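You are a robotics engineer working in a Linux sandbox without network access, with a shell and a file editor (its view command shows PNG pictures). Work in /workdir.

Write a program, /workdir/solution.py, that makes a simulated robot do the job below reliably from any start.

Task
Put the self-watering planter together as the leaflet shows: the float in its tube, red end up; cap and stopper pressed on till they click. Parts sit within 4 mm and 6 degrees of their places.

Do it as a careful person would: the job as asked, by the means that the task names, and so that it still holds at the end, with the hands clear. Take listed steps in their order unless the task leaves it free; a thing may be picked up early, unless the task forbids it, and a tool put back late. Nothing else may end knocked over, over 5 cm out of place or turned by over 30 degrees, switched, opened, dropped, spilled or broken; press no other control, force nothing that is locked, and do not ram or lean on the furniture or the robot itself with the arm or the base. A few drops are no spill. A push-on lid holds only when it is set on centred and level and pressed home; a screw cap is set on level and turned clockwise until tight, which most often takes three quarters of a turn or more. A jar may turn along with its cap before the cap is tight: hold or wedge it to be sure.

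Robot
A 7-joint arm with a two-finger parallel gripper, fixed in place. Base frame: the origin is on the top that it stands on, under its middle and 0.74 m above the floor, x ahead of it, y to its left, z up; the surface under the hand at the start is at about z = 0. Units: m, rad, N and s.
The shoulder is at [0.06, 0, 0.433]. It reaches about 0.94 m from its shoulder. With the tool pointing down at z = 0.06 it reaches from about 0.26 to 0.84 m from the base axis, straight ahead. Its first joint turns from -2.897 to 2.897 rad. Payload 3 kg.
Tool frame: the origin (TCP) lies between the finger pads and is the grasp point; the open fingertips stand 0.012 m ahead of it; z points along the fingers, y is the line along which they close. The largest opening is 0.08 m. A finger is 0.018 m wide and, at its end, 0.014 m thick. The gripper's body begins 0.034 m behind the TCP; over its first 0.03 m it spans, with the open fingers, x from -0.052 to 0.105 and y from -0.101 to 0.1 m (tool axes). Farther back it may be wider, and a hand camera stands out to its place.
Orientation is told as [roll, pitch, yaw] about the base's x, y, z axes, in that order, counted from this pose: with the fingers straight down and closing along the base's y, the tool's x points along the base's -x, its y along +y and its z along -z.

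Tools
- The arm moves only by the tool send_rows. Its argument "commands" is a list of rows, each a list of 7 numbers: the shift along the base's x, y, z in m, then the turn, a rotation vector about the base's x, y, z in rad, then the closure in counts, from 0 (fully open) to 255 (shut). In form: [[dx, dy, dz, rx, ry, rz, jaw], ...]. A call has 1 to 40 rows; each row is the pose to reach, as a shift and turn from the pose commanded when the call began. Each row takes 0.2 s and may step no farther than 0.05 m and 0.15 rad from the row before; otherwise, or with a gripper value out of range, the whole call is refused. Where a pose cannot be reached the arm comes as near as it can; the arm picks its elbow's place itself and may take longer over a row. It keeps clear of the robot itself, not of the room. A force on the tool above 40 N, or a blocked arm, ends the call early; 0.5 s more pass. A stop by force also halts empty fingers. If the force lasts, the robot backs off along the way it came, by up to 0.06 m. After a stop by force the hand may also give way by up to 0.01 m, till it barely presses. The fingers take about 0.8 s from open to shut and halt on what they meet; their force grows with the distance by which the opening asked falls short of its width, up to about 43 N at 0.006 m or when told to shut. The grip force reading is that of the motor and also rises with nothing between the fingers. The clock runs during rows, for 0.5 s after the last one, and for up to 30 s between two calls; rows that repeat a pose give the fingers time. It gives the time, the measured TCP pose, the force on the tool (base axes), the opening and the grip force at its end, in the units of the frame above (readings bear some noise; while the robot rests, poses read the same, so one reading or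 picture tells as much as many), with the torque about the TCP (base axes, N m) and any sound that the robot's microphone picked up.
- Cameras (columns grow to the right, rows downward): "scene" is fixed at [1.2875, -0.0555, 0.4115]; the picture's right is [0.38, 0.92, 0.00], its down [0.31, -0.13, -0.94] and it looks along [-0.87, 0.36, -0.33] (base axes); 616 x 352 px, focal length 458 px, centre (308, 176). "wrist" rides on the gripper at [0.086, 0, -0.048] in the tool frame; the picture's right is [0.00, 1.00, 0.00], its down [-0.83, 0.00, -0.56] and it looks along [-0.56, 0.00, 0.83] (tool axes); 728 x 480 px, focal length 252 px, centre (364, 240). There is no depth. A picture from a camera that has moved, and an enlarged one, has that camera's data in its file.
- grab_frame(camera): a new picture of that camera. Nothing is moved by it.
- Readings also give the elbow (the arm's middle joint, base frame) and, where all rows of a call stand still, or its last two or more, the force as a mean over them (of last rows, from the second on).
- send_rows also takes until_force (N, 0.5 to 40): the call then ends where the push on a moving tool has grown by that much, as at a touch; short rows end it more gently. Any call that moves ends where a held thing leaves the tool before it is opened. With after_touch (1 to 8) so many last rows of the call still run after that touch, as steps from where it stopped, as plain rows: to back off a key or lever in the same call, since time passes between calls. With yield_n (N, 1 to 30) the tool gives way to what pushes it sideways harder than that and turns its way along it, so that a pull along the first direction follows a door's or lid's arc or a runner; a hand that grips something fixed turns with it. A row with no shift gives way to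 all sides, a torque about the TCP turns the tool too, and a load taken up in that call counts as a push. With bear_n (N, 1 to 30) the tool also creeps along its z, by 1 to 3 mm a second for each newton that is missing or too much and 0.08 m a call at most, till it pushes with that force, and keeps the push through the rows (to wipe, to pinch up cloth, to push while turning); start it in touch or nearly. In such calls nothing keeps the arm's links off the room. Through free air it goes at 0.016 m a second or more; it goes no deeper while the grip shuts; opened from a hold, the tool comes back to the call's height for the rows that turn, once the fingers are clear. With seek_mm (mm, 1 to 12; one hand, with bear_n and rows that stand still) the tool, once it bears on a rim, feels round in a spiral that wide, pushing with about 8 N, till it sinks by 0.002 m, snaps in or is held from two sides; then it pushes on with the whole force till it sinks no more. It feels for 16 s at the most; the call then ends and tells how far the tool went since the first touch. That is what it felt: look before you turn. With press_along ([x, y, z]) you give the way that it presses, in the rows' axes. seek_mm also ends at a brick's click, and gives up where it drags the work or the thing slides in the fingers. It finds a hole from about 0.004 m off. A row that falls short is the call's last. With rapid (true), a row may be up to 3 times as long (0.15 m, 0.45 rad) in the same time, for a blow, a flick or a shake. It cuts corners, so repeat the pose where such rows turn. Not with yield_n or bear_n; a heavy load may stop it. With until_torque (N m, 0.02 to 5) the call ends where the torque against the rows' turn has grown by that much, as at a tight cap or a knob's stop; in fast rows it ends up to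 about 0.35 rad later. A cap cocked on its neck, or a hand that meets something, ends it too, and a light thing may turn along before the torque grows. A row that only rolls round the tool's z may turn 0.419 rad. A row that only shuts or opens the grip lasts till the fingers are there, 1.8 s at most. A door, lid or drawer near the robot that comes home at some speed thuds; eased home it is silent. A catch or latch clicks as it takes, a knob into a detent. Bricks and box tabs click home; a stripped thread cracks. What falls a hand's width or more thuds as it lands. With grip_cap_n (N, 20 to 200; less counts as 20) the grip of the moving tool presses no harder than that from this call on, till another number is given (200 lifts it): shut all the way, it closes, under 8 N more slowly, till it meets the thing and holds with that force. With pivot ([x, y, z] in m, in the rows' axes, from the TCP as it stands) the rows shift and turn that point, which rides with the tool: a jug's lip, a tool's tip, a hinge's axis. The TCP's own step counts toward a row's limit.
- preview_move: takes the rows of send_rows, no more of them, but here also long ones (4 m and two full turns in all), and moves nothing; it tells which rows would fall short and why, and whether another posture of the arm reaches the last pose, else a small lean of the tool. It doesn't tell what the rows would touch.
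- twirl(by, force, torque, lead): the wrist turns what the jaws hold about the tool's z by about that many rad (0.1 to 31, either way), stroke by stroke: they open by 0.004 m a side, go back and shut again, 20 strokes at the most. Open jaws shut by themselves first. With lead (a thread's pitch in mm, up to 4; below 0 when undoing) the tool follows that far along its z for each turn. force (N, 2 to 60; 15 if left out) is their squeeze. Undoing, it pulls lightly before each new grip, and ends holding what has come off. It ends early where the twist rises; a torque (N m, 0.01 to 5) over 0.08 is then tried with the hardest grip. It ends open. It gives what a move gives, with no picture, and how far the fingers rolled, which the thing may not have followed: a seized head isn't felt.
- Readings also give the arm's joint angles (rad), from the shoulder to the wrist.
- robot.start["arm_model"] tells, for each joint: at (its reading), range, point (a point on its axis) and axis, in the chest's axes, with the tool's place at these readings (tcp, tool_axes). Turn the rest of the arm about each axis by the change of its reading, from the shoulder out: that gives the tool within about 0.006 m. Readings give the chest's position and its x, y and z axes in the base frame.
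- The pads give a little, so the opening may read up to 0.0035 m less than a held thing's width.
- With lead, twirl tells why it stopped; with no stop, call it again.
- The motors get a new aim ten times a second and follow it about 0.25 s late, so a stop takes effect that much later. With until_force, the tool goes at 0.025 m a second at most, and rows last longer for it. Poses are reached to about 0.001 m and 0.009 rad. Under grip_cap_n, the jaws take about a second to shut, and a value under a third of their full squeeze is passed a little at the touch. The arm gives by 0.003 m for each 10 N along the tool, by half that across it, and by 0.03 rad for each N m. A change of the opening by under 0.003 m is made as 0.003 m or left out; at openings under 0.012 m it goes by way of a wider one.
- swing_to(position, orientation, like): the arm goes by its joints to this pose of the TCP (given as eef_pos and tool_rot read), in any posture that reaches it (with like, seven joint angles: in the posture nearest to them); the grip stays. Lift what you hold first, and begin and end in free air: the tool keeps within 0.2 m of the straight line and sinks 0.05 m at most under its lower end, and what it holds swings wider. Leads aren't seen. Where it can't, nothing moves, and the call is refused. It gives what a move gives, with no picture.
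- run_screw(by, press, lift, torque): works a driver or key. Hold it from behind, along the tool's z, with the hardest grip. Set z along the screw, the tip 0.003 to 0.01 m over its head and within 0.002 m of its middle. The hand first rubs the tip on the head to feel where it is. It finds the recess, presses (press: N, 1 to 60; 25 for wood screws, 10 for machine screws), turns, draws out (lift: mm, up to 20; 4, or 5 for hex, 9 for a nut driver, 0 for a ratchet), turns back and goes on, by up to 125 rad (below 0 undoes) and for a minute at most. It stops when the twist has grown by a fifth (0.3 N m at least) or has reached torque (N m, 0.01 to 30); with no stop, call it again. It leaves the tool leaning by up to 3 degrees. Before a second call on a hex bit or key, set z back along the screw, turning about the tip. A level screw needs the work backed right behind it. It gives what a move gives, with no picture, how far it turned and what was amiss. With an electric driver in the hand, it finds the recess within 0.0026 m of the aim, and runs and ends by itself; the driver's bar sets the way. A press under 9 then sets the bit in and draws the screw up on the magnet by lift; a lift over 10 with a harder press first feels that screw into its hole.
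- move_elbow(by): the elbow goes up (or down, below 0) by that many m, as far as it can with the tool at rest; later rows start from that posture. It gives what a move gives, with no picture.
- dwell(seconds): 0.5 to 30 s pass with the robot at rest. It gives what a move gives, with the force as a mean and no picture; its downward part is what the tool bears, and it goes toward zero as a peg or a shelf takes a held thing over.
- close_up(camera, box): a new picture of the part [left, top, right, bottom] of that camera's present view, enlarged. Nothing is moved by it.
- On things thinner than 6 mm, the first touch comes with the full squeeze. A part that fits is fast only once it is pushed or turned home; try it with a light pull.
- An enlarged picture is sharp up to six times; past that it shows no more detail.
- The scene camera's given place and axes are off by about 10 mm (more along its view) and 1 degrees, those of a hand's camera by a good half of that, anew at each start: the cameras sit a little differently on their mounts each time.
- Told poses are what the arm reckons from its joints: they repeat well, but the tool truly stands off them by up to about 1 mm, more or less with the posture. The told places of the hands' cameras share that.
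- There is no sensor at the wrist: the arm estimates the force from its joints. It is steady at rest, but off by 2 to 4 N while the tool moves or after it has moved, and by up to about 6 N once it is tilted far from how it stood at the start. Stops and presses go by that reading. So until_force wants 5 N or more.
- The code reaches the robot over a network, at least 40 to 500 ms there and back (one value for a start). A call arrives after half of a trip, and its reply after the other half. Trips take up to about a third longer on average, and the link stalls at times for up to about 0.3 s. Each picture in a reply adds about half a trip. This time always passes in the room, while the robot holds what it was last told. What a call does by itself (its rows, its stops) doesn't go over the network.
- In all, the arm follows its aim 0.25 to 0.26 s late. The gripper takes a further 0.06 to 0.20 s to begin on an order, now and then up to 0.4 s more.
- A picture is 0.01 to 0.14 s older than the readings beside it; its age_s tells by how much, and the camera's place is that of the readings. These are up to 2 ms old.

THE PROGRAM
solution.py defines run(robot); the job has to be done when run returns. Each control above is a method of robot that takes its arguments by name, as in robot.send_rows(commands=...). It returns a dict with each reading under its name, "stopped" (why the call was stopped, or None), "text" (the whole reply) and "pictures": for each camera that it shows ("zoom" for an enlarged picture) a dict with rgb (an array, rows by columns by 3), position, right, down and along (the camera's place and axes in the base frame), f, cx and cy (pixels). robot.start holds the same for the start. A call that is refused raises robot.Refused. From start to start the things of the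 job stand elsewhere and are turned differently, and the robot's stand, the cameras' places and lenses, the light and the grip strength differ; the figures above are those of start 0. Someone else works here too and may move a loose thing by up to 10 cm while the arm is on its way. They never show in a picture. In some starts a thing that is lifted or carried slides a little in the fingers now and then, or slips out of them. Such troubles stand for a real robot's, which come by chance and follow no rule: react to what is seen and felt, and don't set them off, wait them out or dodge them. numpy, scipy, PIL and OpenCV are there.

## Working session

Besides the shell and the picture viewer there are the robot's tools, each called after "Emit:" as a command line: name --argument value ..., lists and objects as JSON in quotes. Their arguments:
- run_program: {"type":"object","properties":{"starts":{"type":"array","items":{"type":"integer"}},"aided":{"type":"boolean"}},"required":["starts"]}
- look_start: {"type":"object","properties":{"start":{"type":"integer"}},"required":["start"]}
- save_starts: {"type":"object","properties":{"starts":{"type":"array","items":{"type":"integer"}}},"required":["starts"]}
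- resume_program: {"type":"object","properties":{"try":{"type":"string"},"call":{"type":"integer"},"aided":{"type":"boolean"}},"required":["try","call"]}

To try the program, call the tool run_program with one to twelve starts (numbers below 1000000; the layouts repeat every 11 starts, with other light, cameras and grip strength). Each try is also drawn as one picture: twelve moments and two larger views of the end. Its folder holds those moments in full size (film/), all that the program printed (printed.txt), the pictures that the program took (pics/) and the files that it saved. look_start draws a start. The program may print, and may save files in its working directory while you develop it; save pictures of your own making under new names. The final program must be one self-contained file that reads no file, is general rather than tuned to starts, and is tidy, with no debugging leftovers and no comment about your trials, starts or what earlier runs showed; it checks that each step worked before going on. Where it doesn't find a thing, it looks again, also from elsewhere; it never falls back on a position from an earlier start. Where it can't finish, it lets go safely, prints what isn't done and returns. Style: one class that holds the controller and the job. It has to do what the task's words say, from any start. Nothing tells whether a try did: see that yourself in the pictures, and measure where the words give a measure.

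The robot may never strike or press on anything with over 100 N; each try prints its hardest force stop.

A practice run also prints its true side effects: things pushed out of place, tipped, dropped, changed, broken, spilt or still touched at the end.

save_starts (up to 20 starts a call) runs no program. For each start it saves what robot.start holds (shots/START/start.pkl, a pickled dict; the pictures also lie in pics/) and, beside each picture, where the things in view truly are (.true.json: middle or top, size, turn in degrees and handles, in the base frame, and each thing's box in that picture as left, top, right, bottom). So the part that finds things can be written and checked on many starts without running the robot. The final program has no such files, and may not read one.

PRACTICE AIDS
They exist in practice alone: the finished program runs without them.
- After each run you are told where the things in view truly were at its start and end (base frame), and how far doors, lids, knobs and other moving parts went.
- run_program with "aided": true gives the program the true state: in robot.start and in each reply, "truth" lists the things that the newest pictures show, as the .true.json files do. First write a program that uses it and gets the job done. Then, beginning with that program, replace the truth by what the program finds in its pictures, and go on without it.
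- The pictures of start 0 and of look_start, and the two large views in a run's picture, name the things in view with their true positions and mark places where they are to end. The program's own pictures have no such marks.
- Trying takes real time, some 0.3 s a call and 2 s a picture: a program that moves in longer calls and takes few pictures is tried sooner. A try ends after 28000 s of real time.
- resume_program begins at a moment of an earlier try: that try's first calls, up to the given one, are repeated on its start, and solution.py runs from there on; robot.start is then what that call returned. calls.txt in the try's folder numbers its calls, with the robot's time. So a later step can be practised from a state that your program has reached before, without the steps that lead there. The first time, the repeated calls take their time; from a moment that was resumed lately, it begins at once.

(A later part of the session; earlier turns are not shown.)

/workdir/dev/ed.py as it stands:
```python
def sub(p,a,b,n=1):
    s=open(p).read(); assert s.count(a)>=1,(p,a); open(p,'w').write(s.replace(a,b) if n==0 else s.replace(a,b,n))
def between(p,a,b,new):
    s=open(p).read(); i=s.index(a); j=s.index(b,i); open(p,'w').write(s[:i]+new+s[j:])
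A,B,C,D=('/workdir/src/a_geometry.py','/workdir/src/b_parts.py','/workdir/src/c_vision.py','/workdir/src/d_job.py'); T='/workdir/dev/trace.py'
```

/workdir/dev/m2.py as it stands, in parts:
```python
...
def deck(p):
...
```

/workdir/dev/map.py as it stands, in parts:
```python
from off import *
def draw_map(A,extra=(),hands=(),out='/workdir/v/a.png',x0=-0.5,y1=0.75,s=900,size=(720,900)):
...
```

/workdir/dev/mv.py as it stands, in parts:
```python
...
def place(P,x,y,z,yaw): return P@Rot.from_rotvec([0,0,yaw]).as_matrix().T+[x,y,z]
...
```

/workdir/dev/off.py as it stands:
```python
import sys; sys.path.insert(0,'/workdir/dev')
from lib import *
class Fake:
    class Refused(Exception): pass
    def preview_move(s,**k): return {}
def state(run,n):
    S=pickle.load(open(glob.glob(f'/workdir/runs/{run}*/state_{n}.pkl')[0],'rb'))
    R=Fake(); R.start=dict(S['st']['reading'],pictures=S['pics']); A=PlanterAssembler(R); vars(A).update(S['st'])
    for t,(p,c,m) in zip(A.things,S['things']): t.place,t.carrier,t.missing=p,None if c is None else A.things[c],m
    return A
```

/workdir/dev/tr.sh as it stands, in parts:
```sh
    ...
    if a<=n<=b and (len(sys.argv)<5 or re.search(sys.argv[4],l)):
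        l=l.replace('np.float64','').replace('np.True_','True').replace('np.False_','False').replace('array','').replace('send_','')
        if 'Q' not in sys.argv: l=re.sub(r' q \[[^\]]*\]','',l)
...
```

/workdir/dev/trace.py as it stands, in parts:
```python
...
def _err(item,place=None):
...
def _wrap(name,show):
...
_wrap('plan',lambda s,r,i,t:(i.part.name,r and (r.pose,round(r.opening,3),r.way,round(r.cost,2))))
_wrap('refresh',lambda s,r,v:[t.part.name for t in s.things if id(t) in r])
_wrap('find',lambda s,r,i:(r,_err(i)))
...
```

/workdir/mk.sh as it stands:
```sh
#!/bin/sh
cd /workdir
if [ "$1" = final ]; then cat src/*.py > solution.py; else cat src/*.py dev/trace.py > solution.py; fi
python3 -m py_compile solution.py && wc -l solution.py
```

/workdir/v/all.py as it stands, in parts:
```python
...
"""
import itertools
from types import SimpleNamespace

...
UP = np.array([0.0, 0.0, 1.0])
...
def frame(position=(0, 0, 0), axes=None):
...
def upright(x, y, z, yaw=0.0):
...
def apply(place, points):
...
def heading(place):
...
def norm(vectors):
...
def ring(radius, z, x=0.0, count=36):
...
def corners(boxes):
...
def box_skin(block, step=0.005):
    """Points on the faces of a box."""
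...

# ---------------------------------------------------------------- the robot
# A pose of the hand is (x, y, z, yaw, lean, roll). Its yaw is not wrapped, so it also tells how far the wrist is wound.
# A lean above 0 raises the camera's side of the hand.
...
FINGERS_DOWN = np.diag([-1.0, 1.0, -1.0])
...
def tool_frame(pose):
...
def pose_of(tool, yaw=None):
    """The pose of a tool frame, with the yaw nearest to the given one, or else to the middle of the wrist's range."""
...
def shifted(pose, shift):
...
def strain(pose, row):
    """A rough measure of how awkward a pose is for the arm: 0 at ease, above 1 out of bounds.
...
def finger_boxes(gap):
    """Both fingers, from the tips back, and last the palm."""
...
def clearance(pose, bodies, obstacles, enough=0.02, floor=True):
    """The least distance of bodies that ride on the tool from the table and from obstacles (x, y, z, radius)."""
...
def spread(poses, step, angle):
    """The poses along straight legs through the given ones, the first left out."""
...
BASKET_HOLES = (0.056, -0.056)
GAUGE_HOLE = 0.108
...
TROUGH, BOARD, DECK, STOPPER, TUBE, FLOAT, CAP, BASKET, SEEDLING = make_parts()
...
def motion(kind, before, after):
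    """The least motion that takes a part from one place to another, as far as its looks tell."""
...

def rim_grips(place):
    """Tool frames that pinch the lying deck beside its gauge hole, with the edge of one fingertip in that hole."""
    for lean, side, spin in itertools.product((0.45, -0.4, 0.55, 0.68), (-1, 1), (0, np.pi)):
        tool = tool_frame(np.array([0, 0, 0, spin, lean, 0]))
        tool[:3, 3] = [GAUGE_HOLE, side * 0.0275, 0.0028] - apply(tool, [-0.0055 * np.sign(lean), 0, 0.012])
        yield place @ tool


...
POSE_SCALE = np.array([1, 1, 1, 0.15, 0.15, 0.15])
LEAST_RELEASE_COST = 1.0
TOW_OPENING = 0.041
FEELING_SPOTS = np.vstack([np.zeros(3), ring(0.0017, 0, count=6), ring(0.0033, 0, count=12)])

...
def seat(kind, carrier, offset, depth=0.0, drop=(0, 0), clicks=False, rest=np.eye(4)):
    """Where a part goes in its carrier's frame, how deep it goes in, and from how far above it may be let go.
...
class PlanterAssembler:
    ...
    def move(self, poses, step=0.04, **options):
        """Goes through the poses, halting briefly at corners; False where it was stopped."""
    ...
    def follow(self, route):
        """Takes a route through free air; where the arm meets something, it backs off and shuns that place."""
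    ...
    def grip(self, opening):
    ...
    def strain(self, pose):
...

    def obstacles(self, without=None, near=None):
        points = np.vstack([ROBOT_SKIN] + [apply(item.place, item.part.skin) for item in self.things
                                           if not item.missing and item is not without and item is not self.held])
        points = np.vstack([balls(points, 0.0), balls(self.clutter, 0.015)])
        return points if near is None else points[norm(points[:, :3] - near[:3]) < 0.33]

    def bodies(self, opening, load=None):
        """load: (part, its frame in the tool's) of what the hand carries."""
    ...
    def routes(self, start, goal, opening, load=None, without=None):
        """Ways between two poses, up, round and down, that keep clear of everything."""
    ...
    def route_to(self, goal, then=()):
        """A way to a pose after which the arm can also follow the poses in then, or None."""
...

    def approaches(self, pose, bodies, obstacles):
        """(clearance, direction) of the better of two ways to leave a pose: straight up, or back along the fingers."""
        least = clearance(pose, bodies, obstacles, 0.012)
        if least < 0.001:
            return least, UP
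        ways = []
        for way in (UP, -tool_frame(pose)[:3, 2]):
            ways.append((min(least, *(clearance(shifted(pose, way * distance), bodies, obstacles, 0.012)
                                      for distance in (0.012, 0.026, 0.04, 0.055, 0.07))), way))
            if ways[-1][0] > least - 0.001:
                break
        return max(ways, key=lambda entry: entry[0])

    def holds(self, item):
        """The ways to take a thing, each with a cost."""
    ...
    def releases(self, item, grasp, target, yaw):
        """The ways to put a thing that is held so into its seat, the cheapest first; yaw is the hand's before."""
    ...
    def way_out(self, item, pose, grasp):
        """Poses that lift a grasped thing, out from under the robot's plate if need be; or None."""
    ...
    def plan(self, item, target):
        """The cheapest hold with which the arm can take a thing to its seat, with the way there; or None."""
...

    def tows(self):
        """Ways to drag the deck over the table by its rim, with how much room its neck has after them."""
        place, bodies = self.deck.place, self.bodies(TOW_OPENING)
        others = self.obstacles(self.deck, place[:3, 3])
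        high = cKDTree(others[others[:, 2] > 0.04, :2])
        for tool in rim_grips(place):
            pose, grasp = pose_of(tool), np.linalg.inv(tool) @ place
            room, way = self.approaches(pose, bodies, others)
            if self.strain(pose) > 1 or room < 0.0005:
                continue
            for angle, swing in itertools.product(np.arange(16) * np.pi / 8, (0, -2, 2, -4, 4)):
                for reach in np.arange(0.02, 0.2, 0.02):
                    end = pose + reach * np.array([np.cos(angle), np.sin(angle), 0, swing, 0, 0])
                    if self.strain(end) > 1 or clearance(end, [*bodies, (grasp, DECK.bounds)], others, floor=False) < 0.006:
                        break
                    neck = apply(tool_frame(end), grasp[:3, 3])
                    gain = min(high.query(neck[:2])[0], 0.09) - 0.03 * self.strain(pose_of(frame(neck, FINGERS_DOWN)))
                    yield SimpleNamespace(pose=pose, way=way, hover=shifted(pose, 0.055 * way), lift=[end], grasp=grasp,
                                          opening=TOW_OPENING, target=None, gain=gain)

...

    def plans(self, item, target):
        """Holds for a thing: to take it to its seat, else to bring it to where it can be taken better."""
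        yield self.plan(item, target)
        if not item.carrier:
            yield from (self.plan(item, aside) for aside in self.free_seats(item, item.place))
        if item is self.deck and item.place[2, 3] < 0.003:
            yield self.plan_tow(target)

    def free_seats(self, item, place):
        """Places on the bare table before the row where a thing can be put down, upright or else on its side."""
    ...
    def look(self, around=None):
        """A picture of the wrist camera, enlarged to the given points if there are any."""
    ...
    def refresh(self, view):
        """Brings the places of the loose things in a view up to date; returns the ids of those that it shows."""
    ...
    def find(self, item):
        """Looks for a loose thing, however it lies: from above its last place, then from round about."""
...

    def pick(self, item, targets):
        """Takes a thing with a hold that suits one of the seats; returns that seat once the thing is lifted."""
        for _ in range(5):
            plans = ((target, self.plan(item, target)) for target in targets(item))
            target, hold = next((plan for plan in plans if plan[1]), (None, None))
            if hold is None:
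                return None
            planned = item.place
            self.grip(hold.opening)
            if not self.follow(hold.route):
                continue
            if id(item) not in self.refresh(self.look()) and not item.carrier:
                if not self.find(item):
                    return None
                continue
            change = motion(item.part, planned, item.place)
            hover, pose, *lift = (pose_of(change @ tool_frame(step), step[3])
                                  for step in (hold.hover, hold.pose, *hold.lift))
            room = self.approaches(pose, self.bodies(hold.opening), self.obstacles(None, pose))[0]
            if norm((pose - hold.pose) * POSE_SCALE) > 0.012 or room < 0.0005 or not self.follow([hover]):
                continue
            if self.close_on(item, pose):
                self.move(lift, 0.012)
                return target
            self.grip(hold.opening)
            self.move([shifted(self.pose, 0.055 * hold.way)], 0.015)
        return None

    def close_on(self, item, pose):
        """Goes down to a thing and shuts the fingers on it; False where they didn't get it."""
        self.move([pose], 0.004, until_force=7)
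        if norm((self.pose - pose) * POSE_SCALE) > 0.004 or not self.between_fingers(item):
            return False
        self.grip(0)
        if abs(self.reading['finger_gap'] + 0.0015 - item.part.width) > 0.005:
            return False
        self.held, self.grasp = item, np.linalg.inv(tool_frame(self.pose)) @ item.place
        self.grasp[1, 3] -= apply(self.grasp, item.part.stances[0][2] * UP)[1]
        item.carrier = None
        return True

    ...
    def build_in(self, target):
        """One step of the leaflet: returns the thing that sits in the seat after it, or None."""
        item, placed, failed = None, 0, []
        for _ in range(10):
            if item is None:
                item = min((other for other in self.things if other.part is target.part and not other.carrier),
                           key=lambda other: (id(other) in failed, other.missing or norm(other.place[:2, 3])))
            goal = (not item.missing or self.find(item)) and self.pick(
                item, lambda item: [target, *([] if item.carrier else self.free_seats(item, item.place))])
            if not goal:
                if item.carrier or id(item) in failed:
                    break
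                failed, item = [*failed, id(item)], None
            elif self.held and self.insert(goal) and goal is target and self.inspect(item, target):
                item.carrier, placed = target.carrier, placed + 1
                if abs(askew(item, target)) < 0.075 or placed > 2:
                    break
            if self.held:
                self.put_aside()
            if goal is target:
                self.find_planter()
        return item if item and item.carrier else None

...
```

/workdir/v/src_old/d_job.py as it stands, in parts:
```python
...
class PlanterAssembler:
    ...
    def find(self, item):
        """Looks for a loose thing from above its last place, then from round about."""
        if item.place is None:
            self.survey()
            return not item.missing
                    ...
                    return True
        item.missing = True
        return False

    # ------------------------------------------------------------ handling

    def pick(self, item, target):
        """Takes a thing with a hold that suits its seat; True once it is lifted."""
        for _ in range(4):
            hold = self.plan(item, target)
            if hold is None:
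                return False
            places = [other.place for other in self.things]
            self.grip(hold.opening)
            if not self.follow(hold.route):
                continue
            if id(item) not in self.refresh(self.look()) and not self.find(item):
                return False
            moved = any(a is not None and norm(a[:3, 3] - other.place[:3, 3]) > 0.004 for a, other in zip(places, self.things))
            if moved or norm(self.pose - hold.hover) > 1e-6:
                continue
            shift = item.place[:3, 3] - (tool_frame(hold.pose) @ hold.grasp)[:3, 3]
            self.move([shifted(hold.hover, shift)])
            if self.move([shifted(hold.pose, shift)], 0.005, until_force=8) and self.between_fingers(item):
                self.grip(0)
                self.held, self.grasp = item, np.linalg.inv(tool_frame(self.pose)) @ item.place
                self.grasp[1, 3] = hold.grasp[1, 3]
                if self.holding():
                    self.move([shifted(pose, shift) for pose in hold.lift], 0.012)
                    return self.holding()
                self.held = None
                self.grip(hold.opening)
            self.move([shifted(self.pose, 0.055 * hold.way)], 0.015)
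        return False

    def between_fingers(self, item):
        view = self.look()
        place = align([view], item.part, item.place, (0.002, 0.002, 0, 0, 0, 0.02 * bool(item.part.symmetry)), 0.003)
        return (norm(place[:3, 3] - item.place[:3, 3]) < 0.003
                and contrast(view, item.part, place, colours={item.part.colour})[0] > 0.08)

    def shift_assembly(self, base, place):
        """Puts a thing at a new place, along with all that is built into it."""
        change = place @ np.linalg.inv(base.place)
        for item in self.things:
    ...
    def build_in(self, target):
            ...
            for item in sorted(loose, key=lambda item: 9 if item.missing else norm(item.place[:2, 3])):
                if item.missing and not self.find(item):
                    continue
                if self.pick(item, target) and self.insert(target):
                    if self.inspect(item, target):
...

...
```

```bash
cd /workdir && cat > dev/t13.py <<'E'
from map import *
A=state('020_start8',27); tg=seat(DECK,A.trough,(0,0,0.058),0.012)
for x,y,yaw in ((-0.21,0.27,1.3),(-0.22,0.28,1.35),(-0.2,0.28,1.3)):
    A.deck.place=upright(x,y,0,yaw); H=sorted(A.holds(A.deck),key=lambda h:h.cost)[::2][:7]
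    for h in H:
        R=A.releases(A.deck,h.grasp,tg,h.pose[3]); L=A.way_out(A.deck,h.pose,h.grasp)
        print(x,y,h.pose[3:5],round(A.strain(h.pose),2),round(h.cost,1),[r.pose[3:4] for r in R],L and (L[1]-L[0])[:4],
          L and R and len(list(A.routes(L[-1],R[0].hover,0.03,(DECK,h.grasp),A.deck))),len(list(A.routes(A.pose,h.hover,h.opening))))
E
python3 dev/t13.py
```

```text
-0.21 0.27 [1.038 0.68 ] 0.47 4.1 [array([0.227])] None None 0
-0.21 0.27 [1.038 0.55 ] 0.64 4.9 [array([0.227])] None None 2
-0.21 0.27 [ 4.18 -0.5 ] 0.71 5.6 [] None None 2
-0.21 0.27 [ 4.18 -0.42] 0.82 6.2 [array([3.369])] None None 2
-0.21 0.27 [1.038 0.42 ] 0.82 6.6 [array([0.227])] None None 2
-0.21 0.27 [1.038 0.42 ] 0.82 6.9 [array([0.227])] None None 2
-0.21 0.27 [0.907 0.68 ] 0.43 7.4 [array([0.096])] None None 2
-0.22 0.28 [0.957 0.55 ] 0.65 4.4 [array([0.096])] None None 2
-0.22 0.28 [0.957 0.68 ] 0.48 4.8 [array([0.096])] None None 2
-0.22 0.28 [0.957 0.68 ] 0.48 5.0 [array([0.096])] None None 2
-0.22 0.28 [0.826 0.68 ] 0.45 5.5 [array([-0.034])] None None 2
-0.22 0.28 [ 4.099 -0.42 ] 0.83 6.1 [array([3.238])] None None 2
-0.22 0.28 [0.957 0.42 ] 0.83 6.6 [array([0.096])] None None 2
-0.2 0.28 [0.907 0.68 ] 0.33 3.7 [array([0.096])] None None 2
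-0.2 0.28 [1.038 0.55 ] 0.55 4.0 [array([0.227])] None None 2
-0.2 0.28 [ 4.18 -0.42] 0.73 4.0 [array([3.369])] None None 2
-0.2 0.28 [1.038 0.68 ] 0.38 4.1 [array([0.227])] None None 2
-0.2 0.28 [ 4.311 -0.5  ] 0.65 4.2 [array([3.5])] None None 2
-0.2 0.28 [1.169 0.68 ] 0.44 4.3 [array([0.358])] None None 0
-0.2 0.28 [ 4.18 -0.5 ] 0.61 4.3 [] None None 2
```

```bash
cd /workdir && cat > dev/t14.py <<'E'
from map import *
import heapq
A=state('020_start8',27); others=A.obstacles(A.deck,np.array([-0.08,0.3,0])); allo=A.obstacles(None,A.deck.place[:3,3])
others=others[(others[:,1]>0.12)]
gap=float(sys.argv[1]); need=float(sys.argv[2]); bod=A.bodies(gap); H=apply(A.deck.place,[0.108,0,0.001]); tips=corners(finger_boxes(gap)[:2])
def hook(s):
    tool=tool_frame(np.r_[0,0,0,s[2:]]); T=apply(tool,tips); return np.r_[np.r_[s[:2],0.001]-T[T[:,2].argmin()],s[2:]]
U=np.array([.015,.015,.15,.1,.1]); Q=[]; seen=set(); goal=np.array([0.12,0.31]); t=time.time(); n=0
def push(k,par):
    global n
    if k in seen: return
    seen.add(k); s=np.r_[H[:2],0,0,0]+U*k; p=hook(s)
    if par and (np.sign(k[3])!=np.sign(par[0][3]) or np.sign(k[4])!=np.sign(par[0][4])): return
    if abs(k[3])<1 or abs(k[4])<2 or abs(k[4])>7 or abs(k[3])>8: return
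    p=pose_of(tool_frame(p),par[1][3] if par else None)
    if A.strain(p)>0.9: return
    n+=1; c=clearance(p,bod,others,floor=False)
    if c>need and clearance(p,bod,others[:0])>0: heapq.heappush(Q,(norm(s[:2]-goal)-c+0.002*(par[4] if par else 0),n,(k,p,c,par,par[4]+1 if par else 0)))
for k in itertools.product([0],[0],range(0,42,2),range(-4,8),range(-6,7,2)): push(k,None)
print(len(Q),n); best=9
while Q and n<30000:
    h,_,node=heapq.heappop(Q); k=np.array(node[0]); d=norm(H[:2]+U[:2]*k[:2]-goal)
    if d<best: best,B=d,node
    if d<0.02: break
    for e in np.vstack([np.eye(5,dtype=int),-np.eye(5,dtype=int)]): push(tuple((k+e).tolist()),node)
print(n,best,time.time()-t); P=[]
while B: P.append(B); B=B[3]
for k,p,c,_,_ in P[::-1][::2]: print(k,p,round(c,4),round(A.strain(p),2))
E
python3 dev/t14.py 0.08 0.009 > v/o1.txt & python3 dev/t14.py 0.0 0.009 > v/o2.txt; wait; cat v/o1.txt v/o2.txt
```

```text
39 365
13841 0.19918814480163566 34.522337675094604
(0, 0, 30, -2, -6) [-0.22   0.302  0.043  4.5   -0.2   -0.6  ] 0.02 0.67
(1, 0, 30, -2, -5) [-0.209  0.302  0.039  4.5   -0.2   -0.5  ] 0.0183 0.65
(2, 0, 30, -1, -5) [-0.194  0.298  0.039  4.5   -0.1   -0.5  ] 0.0103 0.68
(3, 0, 31, -1, -5) [-0.18   0.292  0.039  4.65  -0.1   -0.5  ] 0.0108 0.5
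(3, 0, 31, -1, -3) [-0.186  0.291  0.029  4.65  -0.1   -0.3  ] 0.0187 0.77
(4, -1, 31, -1, -3) [-0.171  0.276  0.029  4.65  -0.1   -0.3  ] 0.0109 0.73
(4, -1, 32, -2, -3) [-0.17   0.272  0.03   4.8   -0.2   -0.3  ] 0.0143 0.61
(5, -1, 32, -2, -2) [-0.158  0.27   0.025  4.8   -0.2   -0.2  ] 0.0125 0.67
(6, -1, 32, -3, -2) [-0.143  0.273  0.025  4.8   -0.3   -0.2  ] 0.0111 0.47
(7, -1, 33, -3, -2) [-0.126  0.265  0.025  4.95  -0.3   -0.2  ] 0.0132 0.43
12 411
3911 0.2567924521776321 10.758886337280273
(0, 0, 6, 5, -2) [-0.173  0.286  0.018  0.9    0.5   -0.2  ] 0.013 0.49
(1, 0, 6, 5, -3) [-0.159  0.287  0.019  0.9    0.5   -0.3  ] 0.0147 0.47
(2, 0, 6, 4, -3) [-0.145  0.286  0.019  0.9    0.4   -0.3  ] 0.0094 0.53
(2, 0, 5, 4, -4) [-0.147  0.286  0.02   0.75   0.4   -0.4  ] 0.0117 0.49
(2, 1, 5, 3, -4) [-0.148  0.3    0.02   0.75   0.3   -0.4  ] 0.0133 0.6
(2, 1, 6, 2, -4) [-0.148  0.299  0.019  0.9    0.2   -0.4  ] 0.0093 0.84
```

```bash
cd /workdir && cat > dev/t15.py <<'E'
from map import *
A=state('020_start8',27); others=A.obstacles(A.deck,np.array([-0.08,0.3,0])); others=others[(others[:,1]>0.12)]
gap=float(sys.argv[1]); bod=A.bodies(gap); tips=corners(finger_boxes(gap)[:2])
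O=[]
for o in itertools.product(np.arange(36)*np.pi/18,(-.4,-.25,-.1,.1,.25,.4,.55,.7),(-.6,-.45,-.3,-.15,.15,.3,.45,.6)):
    T=apply(tool_frame(np.r_[0,0,0,o]),tips); p=np.r_[0.001*UP-T[T[:,2].argmin()],o]
    if clearance(p,bod,others[:0])>0: O.append(p)
for x in (-0.18,-0.14,-0.10,-0.07,-0.04,0.0,0.04):
  for y in (0.27,0.295):
    R=[]
    for p in O:
        p=pose_of(tool_frame(shifted(p,[x,y,0])))
        if A.strain(p)<0.9 and (c:=clearance(p,bod,others,floor=False))>0.008:
            r=0
            while r<0.2 and A.strain(q:=shifted(p,[r+.02,0,0]))<0.9 and clearance(q,bod,others,floor=False)>0.008: r+=.02
            R.append((round(r,2),round(c,3),p[3:].round(2).tolist()))
    print(gap,x,y,len(R),[ (float(a),float(b),c) for a,b,c in sorted(R)[::-1][:2]],flush=True)
E
python3 dev/t15.py 0.08 > v/o1.txt & python3 dev/t15.py 0.0 > v/o2.txt; wait; cat v/o1.txt v/o2.txt
```

```text
0.08 -0.18 0.27 43 [(0.08, 0.01, [4.89, -0.25, -0.45]), (0.06, 0.017, [4.71, -0.4, -0.45])]
0.08 -0.18 0.295 72 [(0.06, 0.01, [4.71, 0.1, -0.6]), (0.04, 0.019, [4.71, -0.1, -0.45])]
0.08 -0.14 0.27 22 [(0.04, 0.014, [4.71, -0.4, -0.15]), (0.04, 0.009, [4.89, -0.25, -0.45])]
0.08 -0.14 0.295 21 [(0.22, 0.008, [4.71, 0.25, -0.6]), (0.02, 0.014, [4.71, -0.1, -0.3])]
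0.08 -0.1 0.27 7 [(0.02, 0.01, [4.89, -0.4, -0.15]), (0.0, 0.014, [4.71, -0.4, -0.15])]
0.08 -0.1 0.295 28 [(0.22, 0.01, [4.71, 0.25, -0.45]), (0.22, 0.01, [4.54, 0.25, -0.45])]
0.08 -0.07 0.27 2 [(0.0, 0.011, [5.06, -0.4, -0.3]), (0.0, 0.01, [4.89, -0.4, -0.15])]
0.08 -0.07 0.295 38 [(0.22, 0.014, [4.54, 0.25, -0.3]), (0.22, 0.012, [4.71, 0.25, 0.15])]
0.08 -0.04 0.27 0 []
0.08 -0.04 0.295 35 [(0.22, 0.014, [4.54, 0.25, -0.3]), (0.22, 0.011, [4.71, 0.25, -0.15])]
0.08 0.0 0.27 5 [(0.22, 0.012, [4.54, -0.4, 0.15]), (0.22, 0.011, [2.27, 0.4, -0.15])]
0.08 0.0 0.295 23 [(0.22, 0.014, [4.54, 0.25, -0.3]), (0.22, 0.012, [4.54, 0.25, -0.15])]
0.08 0.04 0.27 57 [(0.22, 0.019, [4.54, -0.4, 0.3]), (0.22, 0.017, [2.09, 0.55, -0.15])]
0.08 0.04 0.295 66 [(0.22, 0.02, [4.54, 0.1, 0.3]), (0.22, 0.02, [2.27, 0.25, -0.15])]
0.0 -0.18 0.27 15 [(0.06, 0.009, [4.89, -0.25, -0.3]), (0.04, 0.014, [4.71, -0.4, -0.15])]
0.0 -0.18 0.295 22 [(0.02, 0.014, [4.71, -0.1, -0.3]), (0.02, 0.014, [4.71, -0.1, -0.45])]
0.0 -0.14 0.27 6 [(0.02, 0.01, [4.89, -0.25, -0.3]), (0.0, 0.014, [4.71, -0.4, -0.15])]
0.0 -0.14 0.295 5 [(0.0, 0.014, [4.71, 0.1, -0.15]), (0.0, 0.011, [0.7, 0.25, -0.45])]
0.0 -0.1 0.27 1 [(0.0, 0.008, [5.06, -0.25, -0.3])]
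0.0 -0.1 0.295 1 [(0.0, 0.008, [4.71, 0.25, -0.45])]
0.0 -0.07 0.27 0 []
0.0 -0.07 0.295 6 [(0.02, 0.01, [4.89, 0.25, -0.3]), (0.02, 0.009, [4.71, 0.25, -0.15])]
0.0 -0.04 0.27 0 []
0.0 -0.04 0.295 7 [(0.0, 0.011, [4.89, 0.25, -0.15]), (0.0, 0.01, [4.71, 0.25, 0.15])]
0.0 0.0 0.27 0 []
0.0 0.0 0.295 0 []
0.0 0.04 0.27 3 [(0.22, 0.01, [4.54, -0.4, 0.15]), (0.22, 0.009, [4.54, -0.4, -0.3])]
0.0 0.04 0.295 16 [(0.22, 0.014, [4.36, -0.25, -0.45]), (0.22, 0.011, [4.54, 0.25, 0.15])]
```

```bash
cd /workdir && python3 - <<'E'
exec(open('dev/ed.py').read())
s=open(B).read(); s=s[:s.index('def rim_grips')]+'''def hooks():
    """Poses of the open hand, tilted so that one corner of a fingertip dips into a hole of the deck at x = y = 0."""
    skin = np.vstack([box_skin(block, 0.002) for block in finger_boxes(0.08)[:2]])
    for angles in itertools.product(np.arange(36) * np.pi / 18, (-0.4, -0.25, 0.15, 0.25, 0.4, 0.55),
                                    (-0.6, -0.45, -0.3, 0.3, 0.45, 0.6)):
        points = apply(tool_frame(np.r_[0, 0, 0, angles]), skin)
        low = points[:, 2].min()
        middle = cv2.minEnclosingCircle(points[points[:, 2] < low + 0.004, :2].astype(np.float32) * 1000)[0]
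        yield np.r_[-np.array(middle) / 1000, 0.0012 - low, angles]


def towed(place, hole, shift):
    """Where the lying deck trails to when it is dragged by the hole at that x."""
    for _ in range(8):
        swing = hole * (place[:3, 1] @ shift / 8) / (0.07 ** 2 + hole ** 2)
        place = frame(shift / 8) @ place @ upright(hole, 0, 0, swing) @ frame((-hole, 0, 0))
    return place
'''
open(B,'w').write(s)
sub(D,'TOW_OPENING = 0.041\n','')
between(D,'    def tows(self):','    def plans(self','''    def tows(self, hole):
        """(shift, the hand's pose at first, least clearance) of the ways to drag the deck by a hole in a line."""
        start, bodies = apply(self.deck.place, [hole, 0, 0]) * [1, 1, 0], self.bodies(0.08)
        others = self.obstacles(self.deck, start)
        for hook in hooks():
            pose = pose_of(tool_frame(shifted(hook, start)))
            if self.strain(pose) > 0.9 or clearance(pose, bodies, others[:0]) < 0.001:
                continue
            first = clearance(pose, bodies, others, floor=False)
            for way in ring(1, 0, count=24) if first > 0.007 else ():
                room = first
                for reach in np.arange(0.02, 0.3, 0.02):
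                    end = shifted(pose, reach * way)
                    room = min(room, clearance(end, bodies, others, floor=False)) if self.strain(end) < 0.9 else 0
                    if room < 0.007:
                        break
                    yield reach * way, pose, room

    def plan_tow(self):
        """The drag that brings the deck's neck nearest to where the hand has room to take it; or None."""
        place, bodies, others = self.deck.place, self.bodies(0.08), self.obstacles(self.deck)
        spots = place[:3, 3] + 0.01 * np.mgrid[-30:31, -30:31, :1].reshape(3, -1).T
        spots = spots[cKDTree(others[others[:, 2] > 0.04, :2]).query(spots[:, :2])[0] > 0.075]
        roomy = cKDTree([spot for spot in spots if self.strain(pose_of(frame(spot, FINGERS_DOWN))) < 0.3] or [[0, 0, 9]])
        options, ends = [], {}
        for hole in (GAUGE_HOLE, BASKET_HOLES[1]):
            for shift, pose, room in self.tows(hole):
                key = (hole, *shift)
                if key not in ends:
                    trail = [towed(place, hole, shift * share) for share in (0.25, 0.5, 0.75, 1)]
                    free = all(clearance(pose_of(at), [(np.eye(4), DECK.bounds)], others, floor=False) > 0.004 for at in trail)
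                    ends[key] = free and roomy.query(place[:3, 3])[0] - roomy.query(trail[-1][:3, 3])[0]
                if ends[key] > 0.01:
                    options.append((ends[key] + 4 * room, hole, shift, pose))
        for _, hole, shift, pose in sorted(options, key=lambda option: -option[0])[:60]:
            end = shifted(pose, shift)
            (room, way), (last, back) = (self.approaches(at, bodies, others, False) for at in (pose, end))
            route = min(room, last) > 0.006 and self.route_to(shifted(pose, 0.055 * way), [pose, end])
            if route:
                return SimpleNamespace(pose=pose, hover=route[-1], route=route, lift=[end], way=back, opening=0.08,
                                       target=None, hole=hole)
        return None

''')
sub(D,'yield self.plan_tow(target)','yield self.plan_tow()')
sub(D,'''    def approaches(self, pose, bodies, obstacles):''','''    def approaches(self, pose, bodies, obstacles, floor=True):''')
sub(D,'''least = clearance(pose, bodies, obstacles, 0.012)
        if least < 0.001:''','''least = clearance(pose, bodies, obstacles, 0.012, floor)
        if least < 0.001:''')
between(D,'    def pick(self, item, targets):','    def close_on','''    def pick(self, item, target):
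        """Takes a thing for its seat, or else to put it down better; returns where it is to go once it is lifted."""
        for _ in range(9):
            hold, planned = next(filter(None, self.plans(item, target)), None), item.place
            if hold is None:
                return None
            self.grip(hold.opening)
            if not self.follow(hold.route):
                continue
            if id(item) not in self.refresh(self.look()) and not item.carrier:
                if not self.find(item):
                    return None
                continue
            change = motion(item.part, planned, item.place)
            if hold.target is None:
                change = frame((item.place - planned)[:3] @ [hold.hole, 0, 0, 1])
            hover, pose, *lift = (pose_of(change @ tool_frame(step), step[3])
                                  for step in (hold.hover, hold.pose, *hold.lift))
            room = self.approaches(pose, self.bodies(hold.opening), self.obstacles(None, pose))[0]
            if norm((pose - hold.pose) * POSE_SCALE) > 0.012 or room < 0.0005 or not self.follow([hover]):
                continue
            if hold.target is None:
                self.tow(pose, hold)
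            elif self.close_on(item, pose):
                self.move(lift, 0.012)
                return hold.target
            self.grip(hold.opening)
            self.move([shifted(self.pose, 0.055 * hold.way)], 0.015)
        return None

    def tow(self, pose, hold):
        """Dips a fingertip into a hole of the lying deck and drags it along."""
        self.move([pose], 0.004, until_force=7)
        if self.pose[2] < pose[2] + 0.0025:
            self.move(hold.lift, 0.005, until_force=10)
            self.deck.place = towed(self.deck.place, hold.hole, (self.pose - pose)[:3] * [1, 1, 0])

''')
sub(D,'''self.pick(
                item, lambda item: [target, *([] if item.carrier else self.free_seats(item, item.place))])''','''self.pick(item, target)''')
sub(T,"_wrap('refresh'","_wrap('plan_tow',lambda s,r:r and (r.pose,r.lift[0][:2],r.hole))\n_wrap('tow',lambda s,r,*a:_err(s.deck))\n_wrap('refresh'")
E
cat > dev/t11.py <<'E'
from map import *
A=state('020_start8',27); tg=seat(DECK,A.trough,(0,0,0.058),0.012); ex=[];hands=[]
for i in range(5):
    t=time.time(); h=next(filter(None,A.plans(A.deck,tg)),None)
    print(h and (h.pose,h.lift[-1][:3],h.target and bool(h.target.carrier)),round(time.time()-t,1),flush=True)
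    hands.append((h.pose,A.bodies(h.opening)))
    if h.target: break
    A.deck.place=towed(A.deck.place,h.hole,(h.lift[0]-h.pose)[:3]); print(A.deck.place[:3,3],heading(A.deck.place)); ex.append((apply(A.deck.place,DECK.solids[0][0]),(0,0,255)))
draw_map(A,ex,hands)
E
python3 dev/t11.py
```

```text
(array([-0.214,  0.32 ,  0.037,  1.047,  0.25 ,  0.45 ]), array([-0.2  ,  0.334,  0.037]), None) 7.6
[-0.216  0.212  0.   ] 1.1029159583615995
(array([-0.197,  0.339,  0.037,  0.873,  0.15 ,  0.45 ]), array([-0.187,  0.356,  0.037]), None) 8.8
[-0.207  0.23   0.   ] 1.0960543759714725
(array([-0.195,  0.333,  0.043,  4.363,  0.15 , -0.6  ]), array([-0.098,  0.307,  0.043]), None) 5.9
[-0.155  0.246  0.   ] 0.5248976094419668
(array([-0.155,  0.246,  0.022,  4.845, -0.5  , -0.   ]), array([-0.17 ,  0.272,  0.121]), True) 5.2
```

```bash
cd /workdir && grep -h "^plan.*'deck'" runs/01[5-8]*/trace.txt runs/020*/trace.txt | sed 's/np.float64//g; s/array//g' | tr -s ' ' | cut -c1-150
python3 - <<'E'
exec(open('dev/ed.py').read())
sub(D,'''                    ends[key] = free and roomy.query(place[:3, 3])[0] - roomy.query(trail[-1][:3, 3])[0]
''','''                    before, after = (roomy.query(apply(at, [[0, 0, 0], [hole, 0, 0]]))[0] for at in (place, trail[-1]))
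                    ends[key] = free * (before - after) @ [1, 0.5]
''')
E
sed -i 's/h.target and bool(h.target.carrier))/h.target and (bool(h.target.carrier),h.cost))/' dev/t11.py; python3 dev/t11.py
```

```text
plan #28 6.9s ('deck', (([0.007, 0.296, 0.02 , 4.347, 0. , 0. ]), 0.048, ([0., 0., 1.]), (1.59)))
plan #28 6.2s ('deck', (([0.079, 0.27 , 0.023, 2.078, 0.68 , 0. ]), 0.048, ([0., 0., 1.]), (3.06)))
plan #25 6.2s ('deck', (([ 0.007, 0.274, 0.021, 4.445, -0.12 , 0. ]), 0.048, ([0., 0., 1.]), (1.87)))
plan #28 6.0s ('deck', (([0.006, 0.297, 0.02 , 4.348, 0. , 0. ]), 0.048, ([0., 0., 1.]), (1.59)))
plan #28 5.3s ('deck', (([0.079, 0.27 , 0.023, 2.077, 0.68 , 0. ]), 0.048, ([0., 0., 1.]), (3.06)))
plan #38 5.4s ('deck', (([0.012, 0.335, 0.021, 3.858, 0. , 0. ]), 0.048, ([0., 0., 1.]), (1.25)))
plan #28 5.9s ('deck', (([0.08 , 0.26 , 0.022, 1.944, 0.68 , 0. ]), 0.048, ([0., 0., 1.]), (3.13)))
plan #28 7.7s ('deck', (([ 0.121, 0.291, 0.021, 3.747, -0.22 , -0. ]), 0.048, ([0., 0., 1.]), (2.44)))
plan #28 6.7s ('deck', (([0.113, 0.264, 0.022, 1.644, 0.68 , 0. ]), 0.048, ([0., 0., 1.]), (3.24)))
plan #28 6.1s ('deck', (([ 0.098, 0.26 , 0.022, 4.204, -0.42 , 0. ]), 0.048, ([0., 0., 1.]), (2.65)))
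plan #28 6.3s ('deck', (([ 0.012, 0.275, 0.021, 4.472, -0.12 , 0. ]), 0.048, ([0., 0., 1.]), (1.77)))
plan #28 5.6s ('deck', (([0.069, 0.273, 0.022, 1.816, 0.68 , 0. ]), 0.048, ([0., 0., 1.]), (3.17)))
plan #28 6.3s ('deck', (([ 0.121, 0.291, 0.021, 3.747, -0.22 , 0. ]), 0.048, ([0., 0., 1.]), (2.43)))
plan #25 5.4s ('deck', (([ 0.007, 0.274, 0.021, 4.446, -0.12 , 0. ]), 0.048, ([0., 0., 1.]), (1.87)))
plan #27 0.2s ('deck', None)
plan #27 0.2s ('deck', None)
plan #27 0.2s ('deck', None)
plan #27 0.2s ('deck', None)
plan #27 0.3s ('deck', None)
plan #27 0.2s ('deck', None)
(array([-0.214,  0.32 ,  0.037,  1.047,  0.25 ,  0.45 ]), array([-0.2  ,  0.334,  0.037]), None) 6.7
[-0.216  0.212  0.   ] 1.1029159583615995
(array([-0.197,  0.339,  0.037,  0.873,  0.15 ,  0.45 ]), array([-0.177,  0.339,  0.037]), None) 7.6
[-0.207  0.218  0.   ] 0.989681644590211
(array([-0.185,  0.309,  0.043,  4.538,  0.15 , -0.6  ]), array([0.075, 0.309, 0.043]), None) 5.8
[0.006 0.291 0.   ] 0.16576707728336626
(array([0.006, 0.291, 0.022, 2.129, 0.42 , 0.   ]), array([0.006, 0.291, 0.121]), (True, np.float64(4.737694832177054))) 6.3
```

```bash
cd /workdir && python3 - <<'E'
exec(open('dev/ed.py').read())
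sub(B,'(-0.4, -0.25, 0.15, 0.25, 0.4, 0.55)','(-0.4, -0.25, -0.12, 0.12, 0.25, 0.4)')
sub(D,'''        yield self.plan(item, target)
        if not item.carrier:
            yield from (self.plan(item, aside) for aside in self.free_seats(item, item.place))
        if item is self.deck and item.place[2, 3] < 0.003:
            yield self.plan_tow()
''','''        direct = self.plan(item, target)
        if item is self.deck and item.place[2, 3] < 0.003 and not (direct and direct.cost < 7):
            yield self.plan_tow()
        yield direct
        if not item.carrier:
            yield from (self.plan(item, aside) for aside in self.free_seats(item, item.place))
''')
E
python3 dev/t11.py; ./mk.sh
```

```text
(array([-0.222,  0.305,  0.037,  4.538, -0.12 , -0.45 ]), array([-0.203,  0.3  ,  0.037]), None) 5.5
[-0.219  0.197  0.   ] 1.0193806458434806
(array([-0.206,  0.292,  0.03 ,  4.712, -0.12 , -0.3  ]), array([-0.166,  0.292,  0.03 ]), None) 4.9
[-0.197  0.211  0.   ] 0.8113664146592965
(array([-0.156,  0.272,  0.043,  5.061,  0.12 , -0.6  ]), array([-0.117,  0.282,  0.043]), None) 7.6
[-0.167  0.231  0.   ] 0.6879627529898926
None 38.0
1623 solution.pyTraceback (most recent call last):
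  File "/workdir/dev/t11.py", line 6, in <module>
    hands.append((h.pose,A.bodies(h.opening)))
                  ^^^^^^
AttributeError: 'NoneType' object has no attribute 'pose'
```

View /workdir/v/a.png

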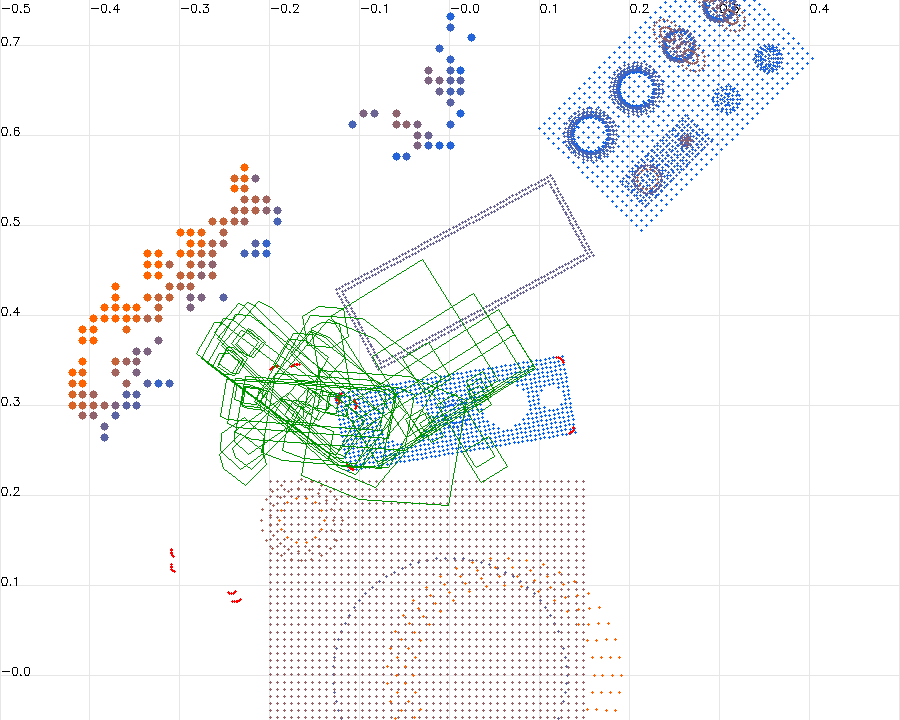

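```bash
cd /workdir && python3 - <<'E'
exec(open('dev/ed.py').read())
sub(D,'''                    trail = [towed(place, hole, shift * share) for share in (0.25, 0.5, 0.75, 1)]
                    free = all(clearance(pose_of(at), [(np.eye(4), DECK.bounds)], others, floor=False) > 0.004 for at in trail)
''','''                    trail = [towed(place, hole, step[:3]) for step in spread([np.zeros(6), np.r_[shift, 0, 0, 0]], 0.015, 1)]
                    free = all(low.query(apply(at, DECK.skin)[:, :2])[0].min() > 0.001 for at in trail)
''')
sub(D,'''        options, ends = [], {}
''','''        options, ends, low = [], {}, cKDTree(others[others[:, 2] < 0.04, :2])
''')
sub(D,'ends[key] + 4 * room','ends[key] + 2 * room')
sub(D,'''                    free = all(low.query(apply(at, DECK.skin)[:, :2])[0].min() > 0.001 for at in trail)
''','''                    free = all(clearance(pose_of(at), [(np.eye(4), DECK.bounds)], others, floor=False) > -0.006 for at in trail)
''')
sub(D,'''options, ends, low = [], {}, cKDTree(others[others[:, 2] < 0.04, :2])''','options, ends = [], {}')
E
cat > dev/t11.py <<'E'
from map import *
tg=None
for d in eval(sys.argv[1]):
  A=state('020_start8',27); tg=seat(DECK,A.trough,(0,0,0.058),0.012); ex=[];hands=[]
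  A.deck.place=frame((*d[:2],0))@A.deck.place@upright(0,0,0,d[2]); print('--',d)
  for i in range(6):
    t=time.time(); h=next(filter(None,A.plans(A.deck,tg)),None)
    if not h: print(None); break
    if h.target: print('pick',h.pose,bool(h.target.carrier),round(h.cost,1)); break
    A.deck.place=towed(A.deck.place,h.hole,(h.lift[0]-h.pose)[:3]); print(h.pose[3:],h.hole,(h.lift[0]-h.pose)[:2],A.deck.place[:2,3],round(heading(A.deck.place),2),round(time.time()-t),flush=True)
E
python3 dev/t11.py "[(0,0,0),(0.002,0.002,0),(-0.03,0.03,0.1),(0.05,0,0)]" > v/o1.txt &  python3 dev/t11.py "[(-0.002,0.002,0),(0.002,-0.002,0),(-0.02,-0.02,0),(0.03,0.05,-0.1)]" > v/o2.txt; wait; cat v/o1.txt v/o2.txt
```

```text
-- (0, 0, 0)
[ 4.712 -0.12  -0.45 ] 0.108 [ 0.058 -0.016] [-0.201  0.203] 0.78 5
[ 4.887 -0.12  -0.3  ] 0.108 [0.02 0.  ] [-0.187  0.21 ] 0.69 4
[ 5.061 -0.12  -0.45 ] 0.108 [0.019 0.005] [-0.171  0.219] 0.64 5
[ 5.061 -0.12  -0.3  ] 0.108 [ 0.019 -0.005] [-0.158  0.223] 0.54 5
None
-- (0.002, 0.002, 0)
[1.047 0.25  0.45 ] 0.108 [0.039 0.01 ] [-0.203  0.218] 0.96 6
[ 4.712  0.25  -0.6  ] 0.108 [0.26 0.  ] [0.012 0.289] 0.16 5
pick [0.012 0.289 0.022 2.254 0.42  0.   ] True 3.2
-- (-0.03, 0.03, 0.1)
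[2.269 0.25  0.45 ] 0.108 [ 0.039 -0.01 ] [-0.242  0.227] 0.99 4
[0.873 0.12  0.45 ] 0.108 [0.04 0.  ] [-0.219  0.241] 0.79 8
[ 4.538  0.25  -0.6  ] 0.108 [0.26 0.  ] [0.01  0.304] 0.13 5
pick [0.01  0.304 0.021 2.351 0.22  0.   ] True 2.6
-- (0.05, 0, 0)
[ 4.712  0.12  -0.6  ] 0.108 [0.116 0.031] [-0.1    0.258] 0.68 4
None
-- (-0.002, 0.002, 0)
[1.047 0.25  0.45 ] 0.108 [0.039 0.01 ] [-0.207  0.218] 0.96 6
[ 4.363  0.12  -0.6  ] 0.108 [0.1 0. ] [-0.139  0.253] 0.52 10
pick [-0.139  0.253  0.022  5.101 -0.42   0.   ] True 8.2
-- (0.002, -0.002, 0)
[ 4.712 -0.12  -0.45 ] 0.108 [ 0.058 -0.016] [-0.199  0.201] 0.78 6
[ 4.887 -0.12  -0.3  ] 0.108 [0.019 0.005] [-0.184  0.211] 0.72 4
None
-- (-0.02, -0.02, 0)
[ 4.887 -0.12  -0.6  ] 0.108 [0.08 0.  ] [-0.203  0.203] 0.73 4
[ 4.887 -0.12  -0.45 ] 0.108 [0.019 0.005] [-0.187  0.212] 0.67 5
[ 5.061 -0.12  -0.45 ] 0.108 [0.019 0.005] [-0.171  0.222] 0.62 5
None
-- (0.03, 0.05, -0.1)
[ 4.189  0.12  -0.45 ] 0.108 [ 0.052 -0.03 ] [-0.175  0.243] 0.66 7
[ 4.887  0.12  -0.45 ] 0.108 [0.213 0.057] [0.021 0.33 ] 0.35 28
pick [0.021 0.33  0.021 4.927 0.12  0.   ] True 2.6
```

```bash
cd /workdir && python3 - <<'E'
exec(open('dev/ed.py').read())
between(B,'def hooks():','def towed','''FINGERTIPS = np.vstack([box_skin(block, 0.002) for block in finger_boxes(0.08)[:2]])


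def hooked(x, y, *angles):
    """The pose in which the open hand, turned by these angles, dips its lower fingertip into a hole of the lying deck."""
    points = apply(tool_frame(np.r_[0, 0, 0, angles]), FINGERTIPS)
    low = points[:, 2].min()
    dipped = points[points[:, 2] < low + 0.004, :2]
    return np.r_[[x, y] - (dipped.min(0) + dipped.max(0)) / 2, 0.0012 - low, angles]


''')
between(B,'def towed','\0' if False else '    return place\n','''def towed(place, hole, to):
    """Where the lying deck trails to when its hole at that x is dragged a short way, to a point."""
    shift = np.r_[to - apply(place, [hole, 0, 0])[:2], 0]
    swing = hole * (place[:3, 1] @ shift) / (0.07 ** 2 + hole ** 2)
''')
sub(B,'''0.07 ** 2 + hole ** 2)
    return place
''','''0.07 ** 2 + hole ** 2)
    return frame(shift) @ place @ upright(hole, 0, 0, swing) @ frame((-hole, 0, 0))
''')
sub(A,'import itertools\n','import heapq\nimport itertools\n')
sub(A,'''# ---------------------------------------------------------------- the robot
''','''def best_first(starts, judge, budget):
    """Paths over a lattice, each as the states of its cells, in the order of the rank of their ends.

    judge(cell, path so far) gives (rank, state), or None where the cell is barred.
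    """
    queue, seen, cells, path = [], set(), starts, []
    while len(seen) < budget:
        for cell in set(cells) - seen:
            seen.add(cell)
            verdict = judge(np.array(cell), path)
            if verdict:
                heapq.heappush(queue, (verdict[0] + 0.002 * len(path), cell, [*path, verdict[1]]))
        if not queue:
            return
        _, cell, path = heapq.heappop(queue)
        yield path
        cells = [tuple(cell + side * step) for side in (-1, 1) for step in np.eye(len(cell), dtype=int)]


# ---------------------------------------------------------------- the robot
''')
between(D,'    def tows(self, hole):','    def plans(self','''    def plan_tow(self, hole):
        """A way to drag the lying deck by a hole till the hand has room to take its neck; or None."""
        place, bodies, others = self.deck.place, self.bodies(0.08), self.obstacles(self.deck, self.deck.place[:3, 3], 0.5)
        spots = place[:3, 3] + 0.01 * np.mgrid[-30:31, -30:31, :1].reshape(3, -1).T
        spots = spots[cKDTree(others[others[:, 2] > 0.04, :2]).query(spots[:, :2])[0] > 0.07]
        roomy = cKDTree([spot for spot in spots if self.strain(pose_of(frame(spot, FINGERS_DOWN))) < 0.3] or [UP])

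        def judge(cell, path):
            where = apply(place, [hole, 0, 0])[:2] + 0.012 * cell[:2]
            pose = pose_of(tool_frame(hooked(*where, *0.12 * cell[2:])), path[-1].pose[3] if path else None)
            deck = towed(path[-1].deck if path else place, hole, where)
            if not 0.3 < abs(pose[5]) < 0.65 or self.strain(pose) > 0.9 or clearance(pose, bodies, others[:0]) < 0.001:
                return None
            room = clearance(pose, bodies, others, floor=False) if path else self.approaches(pose, bodies, others, False)[0]
            if room < 0.007 or clearance(pose_of(deck), [(np.eye(4), DECK.bounds)], others, floor=False) < -0.006:
                return None
            left = roomy.query(apply(deck, [[0, 0, 0], [hole, 0, 0]]))[0]
            return left.sum() - 3 * room, SimpleNamespace(pose=pose, deck=deck, done=left[0] < 0.007)

        starts = list(itertools.product([0], [0], range(0, 52, 2), range(-3, 4), (-5, -4, -3, 3, 4, 5)))
        paths = (path for path in best_first(starts, judge, 15000) if path[-1].done and len(path) > 2)
        for path in itertools.islice(paths, 20):
            pose, *drag = (step.pose for step in path)
            (_, way), (room, back) = (self.approaches(at, bodies, others, False) for at in (pose, drag[-1]))
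            route = room > 0.007 and self.route_to(shifted(pose, 0.055 * way), [pose, *drag[::5], drag[-1]])
            if route:
                return SimpleNamespace(pose=pose, hover=route[-1], route=route, lift=drag, way=back, opening=0.08,
                                       target=None, hole=hole, end=path[-1].deck)
        return None

''')
sub(D,'''            yield self.plan_tow()
''','''            yield from map(self.plan_tow, (GAUGE_HOLE, BASKET_HOLES[1]))
''')
sub(D,'def obstacles(self, without=None, near=None):','def obstacles(self, without=None, near=None, radius=0.33):')
sub(D,'near[:3]) < 0.33]','near[:3]) < radius]')
between(D,'    def tow(self, pose, hold):','    def close_on','''    def tow(self, pose, hold):
        """Dips a fingertip into a hole of the lying deck and drags it along."""
        self.move([pose], 0.004, until_force=7)
        if self.pose[2] < pose[2] + 0.0025:
            self.move(hold.lift, 0.006, until_force=10)
            self.deck.place, self.deck.missing = hold.end, True

''')
sub(D,'''            hold, planned = next(''','''            if item.missing and not self.find(item):
                return None
            hold, planned = next(''')
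sub(D,'''                if not self.find(item):
                    return None
                continue
''','''                item.missing = True
                continue
''')
sub(D,'goal = (not item.missing or self.find(item)) and self.pick(item, target)','goal = self.pick(item, target)')
sub(T,"lambda s,r:r and (r.pose,r.lift[0][:2],r.hole)","lambda s,r,h:r and (r.pose,len(r.lift),r.lift[-1],r.hole)")
E
cat > dev/t11.py <<'E'
from map import *
tg=None
for d in eval(sys.argv[1]):
  A=state('020_start8',27); tg=seat(DECK,A.trough,(0,0,0.058),0.012); ex=[];hands=[]
  A.deck.place=frame((*d[:2],0))@A.deck.place@upright(0,0,0,d[2]); print('--',d)
  for i in range(3):
    t=time.time(); h=next(filter(None,A.plans(A.deck,tg)),None)
    if not h: print(None,round(time.time()-t)); break
    if h.target: print('pick',h.pose,bool(h.target.carrier),round(h.cost,1)); break
    o=A.obstacles(A.deck); R=[round(1e3*clearance(p,A.bodies(0.08),o,floor=False)) for p in h.lift]
    A.deck.place=h.end; print(h.pose[3:],h.lift[-1][3:],h.hole,len(h.lift),min(R),A.deck.place[:2,3],round(heading(A.deck.place),2),round(time.time()-t),flush=True)
E
python3 dev/t11.py "[(0,0,0),(0.002,0.002,0),(-0.03,0.03,0.1),(0.05,0,0)]" > v/o1.txt &  python3 dev/t11.py "[(-0.002,0.002,0),(0.002,-0.002,0),(-0.02,-0.02,0),(0.03,0.05,-0.1)]" > v/o2.txt; wait; cat v/o1.txt v/o2.txt
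```

```text
-- (0, 0, 0)
[ 4.32 -0.24 -0.36] [ 4.8   0.24 -0.36] 0.108 37 9 [0.013 0.294] 0.22 21
pick [0.013 0.294 0.022 2.317 0.32  0.   ] True 3.2
-- (0.002, 0.002, 0)
[ 4.32 -0.12 -0.48] [ 4.8   0.24 -0.36] 0.108 39 8 [0.015 0.296] 0.22 18
pick [0.015 0.296 0.022 2.317 0.32  0.   ] True 2.5
-- (-0.03, 0.03, 0.1)
[ 5.28  0.36 -0.6 ] [ 4.68  0.24 -0.6 ] 0.108 63 8 [0.008 0.296] 0.18 19
pick [0.008 0.296 0.022 2.279 0.32  0.   ] True 3.0
-- (0.05, 0, 0)
None 20
-- (-0.002, 0.002, 0)
[ 4.32 -0.12 -0.48] [ 4.8   0.36 -0.36] 0.108 42 8 [0.006 0.311] 0.43 22
pick [0.006 0.311 0.021 2.261 0.12  0.   ] True 3.1
-- (0.002, -0.002, 0)
[ 4.32 -0.24 -0.36] [ 4.8   0.36 -0.48] 0.108 49 8 [0.01  0.307] 0.43 21
pick [0.01  0.307 0.021 2.261 0.12  0.   ] True 3.5
-- (-0.02, -0.02, 0)
[ 4.56 -0.36 -0.6 ] [ 4.8   0.24 -0.48] 0.108 49 7 [0.008 0.298] 0.34 5
pick [0.008 0.298 0.022 2.172 0.32  0.   ] True 3.4
-- (0.03, 0.05, -0.1)
[ 3.6  -0.12 -0.48] [ 4.68  0.24 -0.48] 0.108 39 7 [0.008 0.304] 0.34 7
pick [0.008 0.304 0.021 2.3   0.22  0.   ] True 2.6
```

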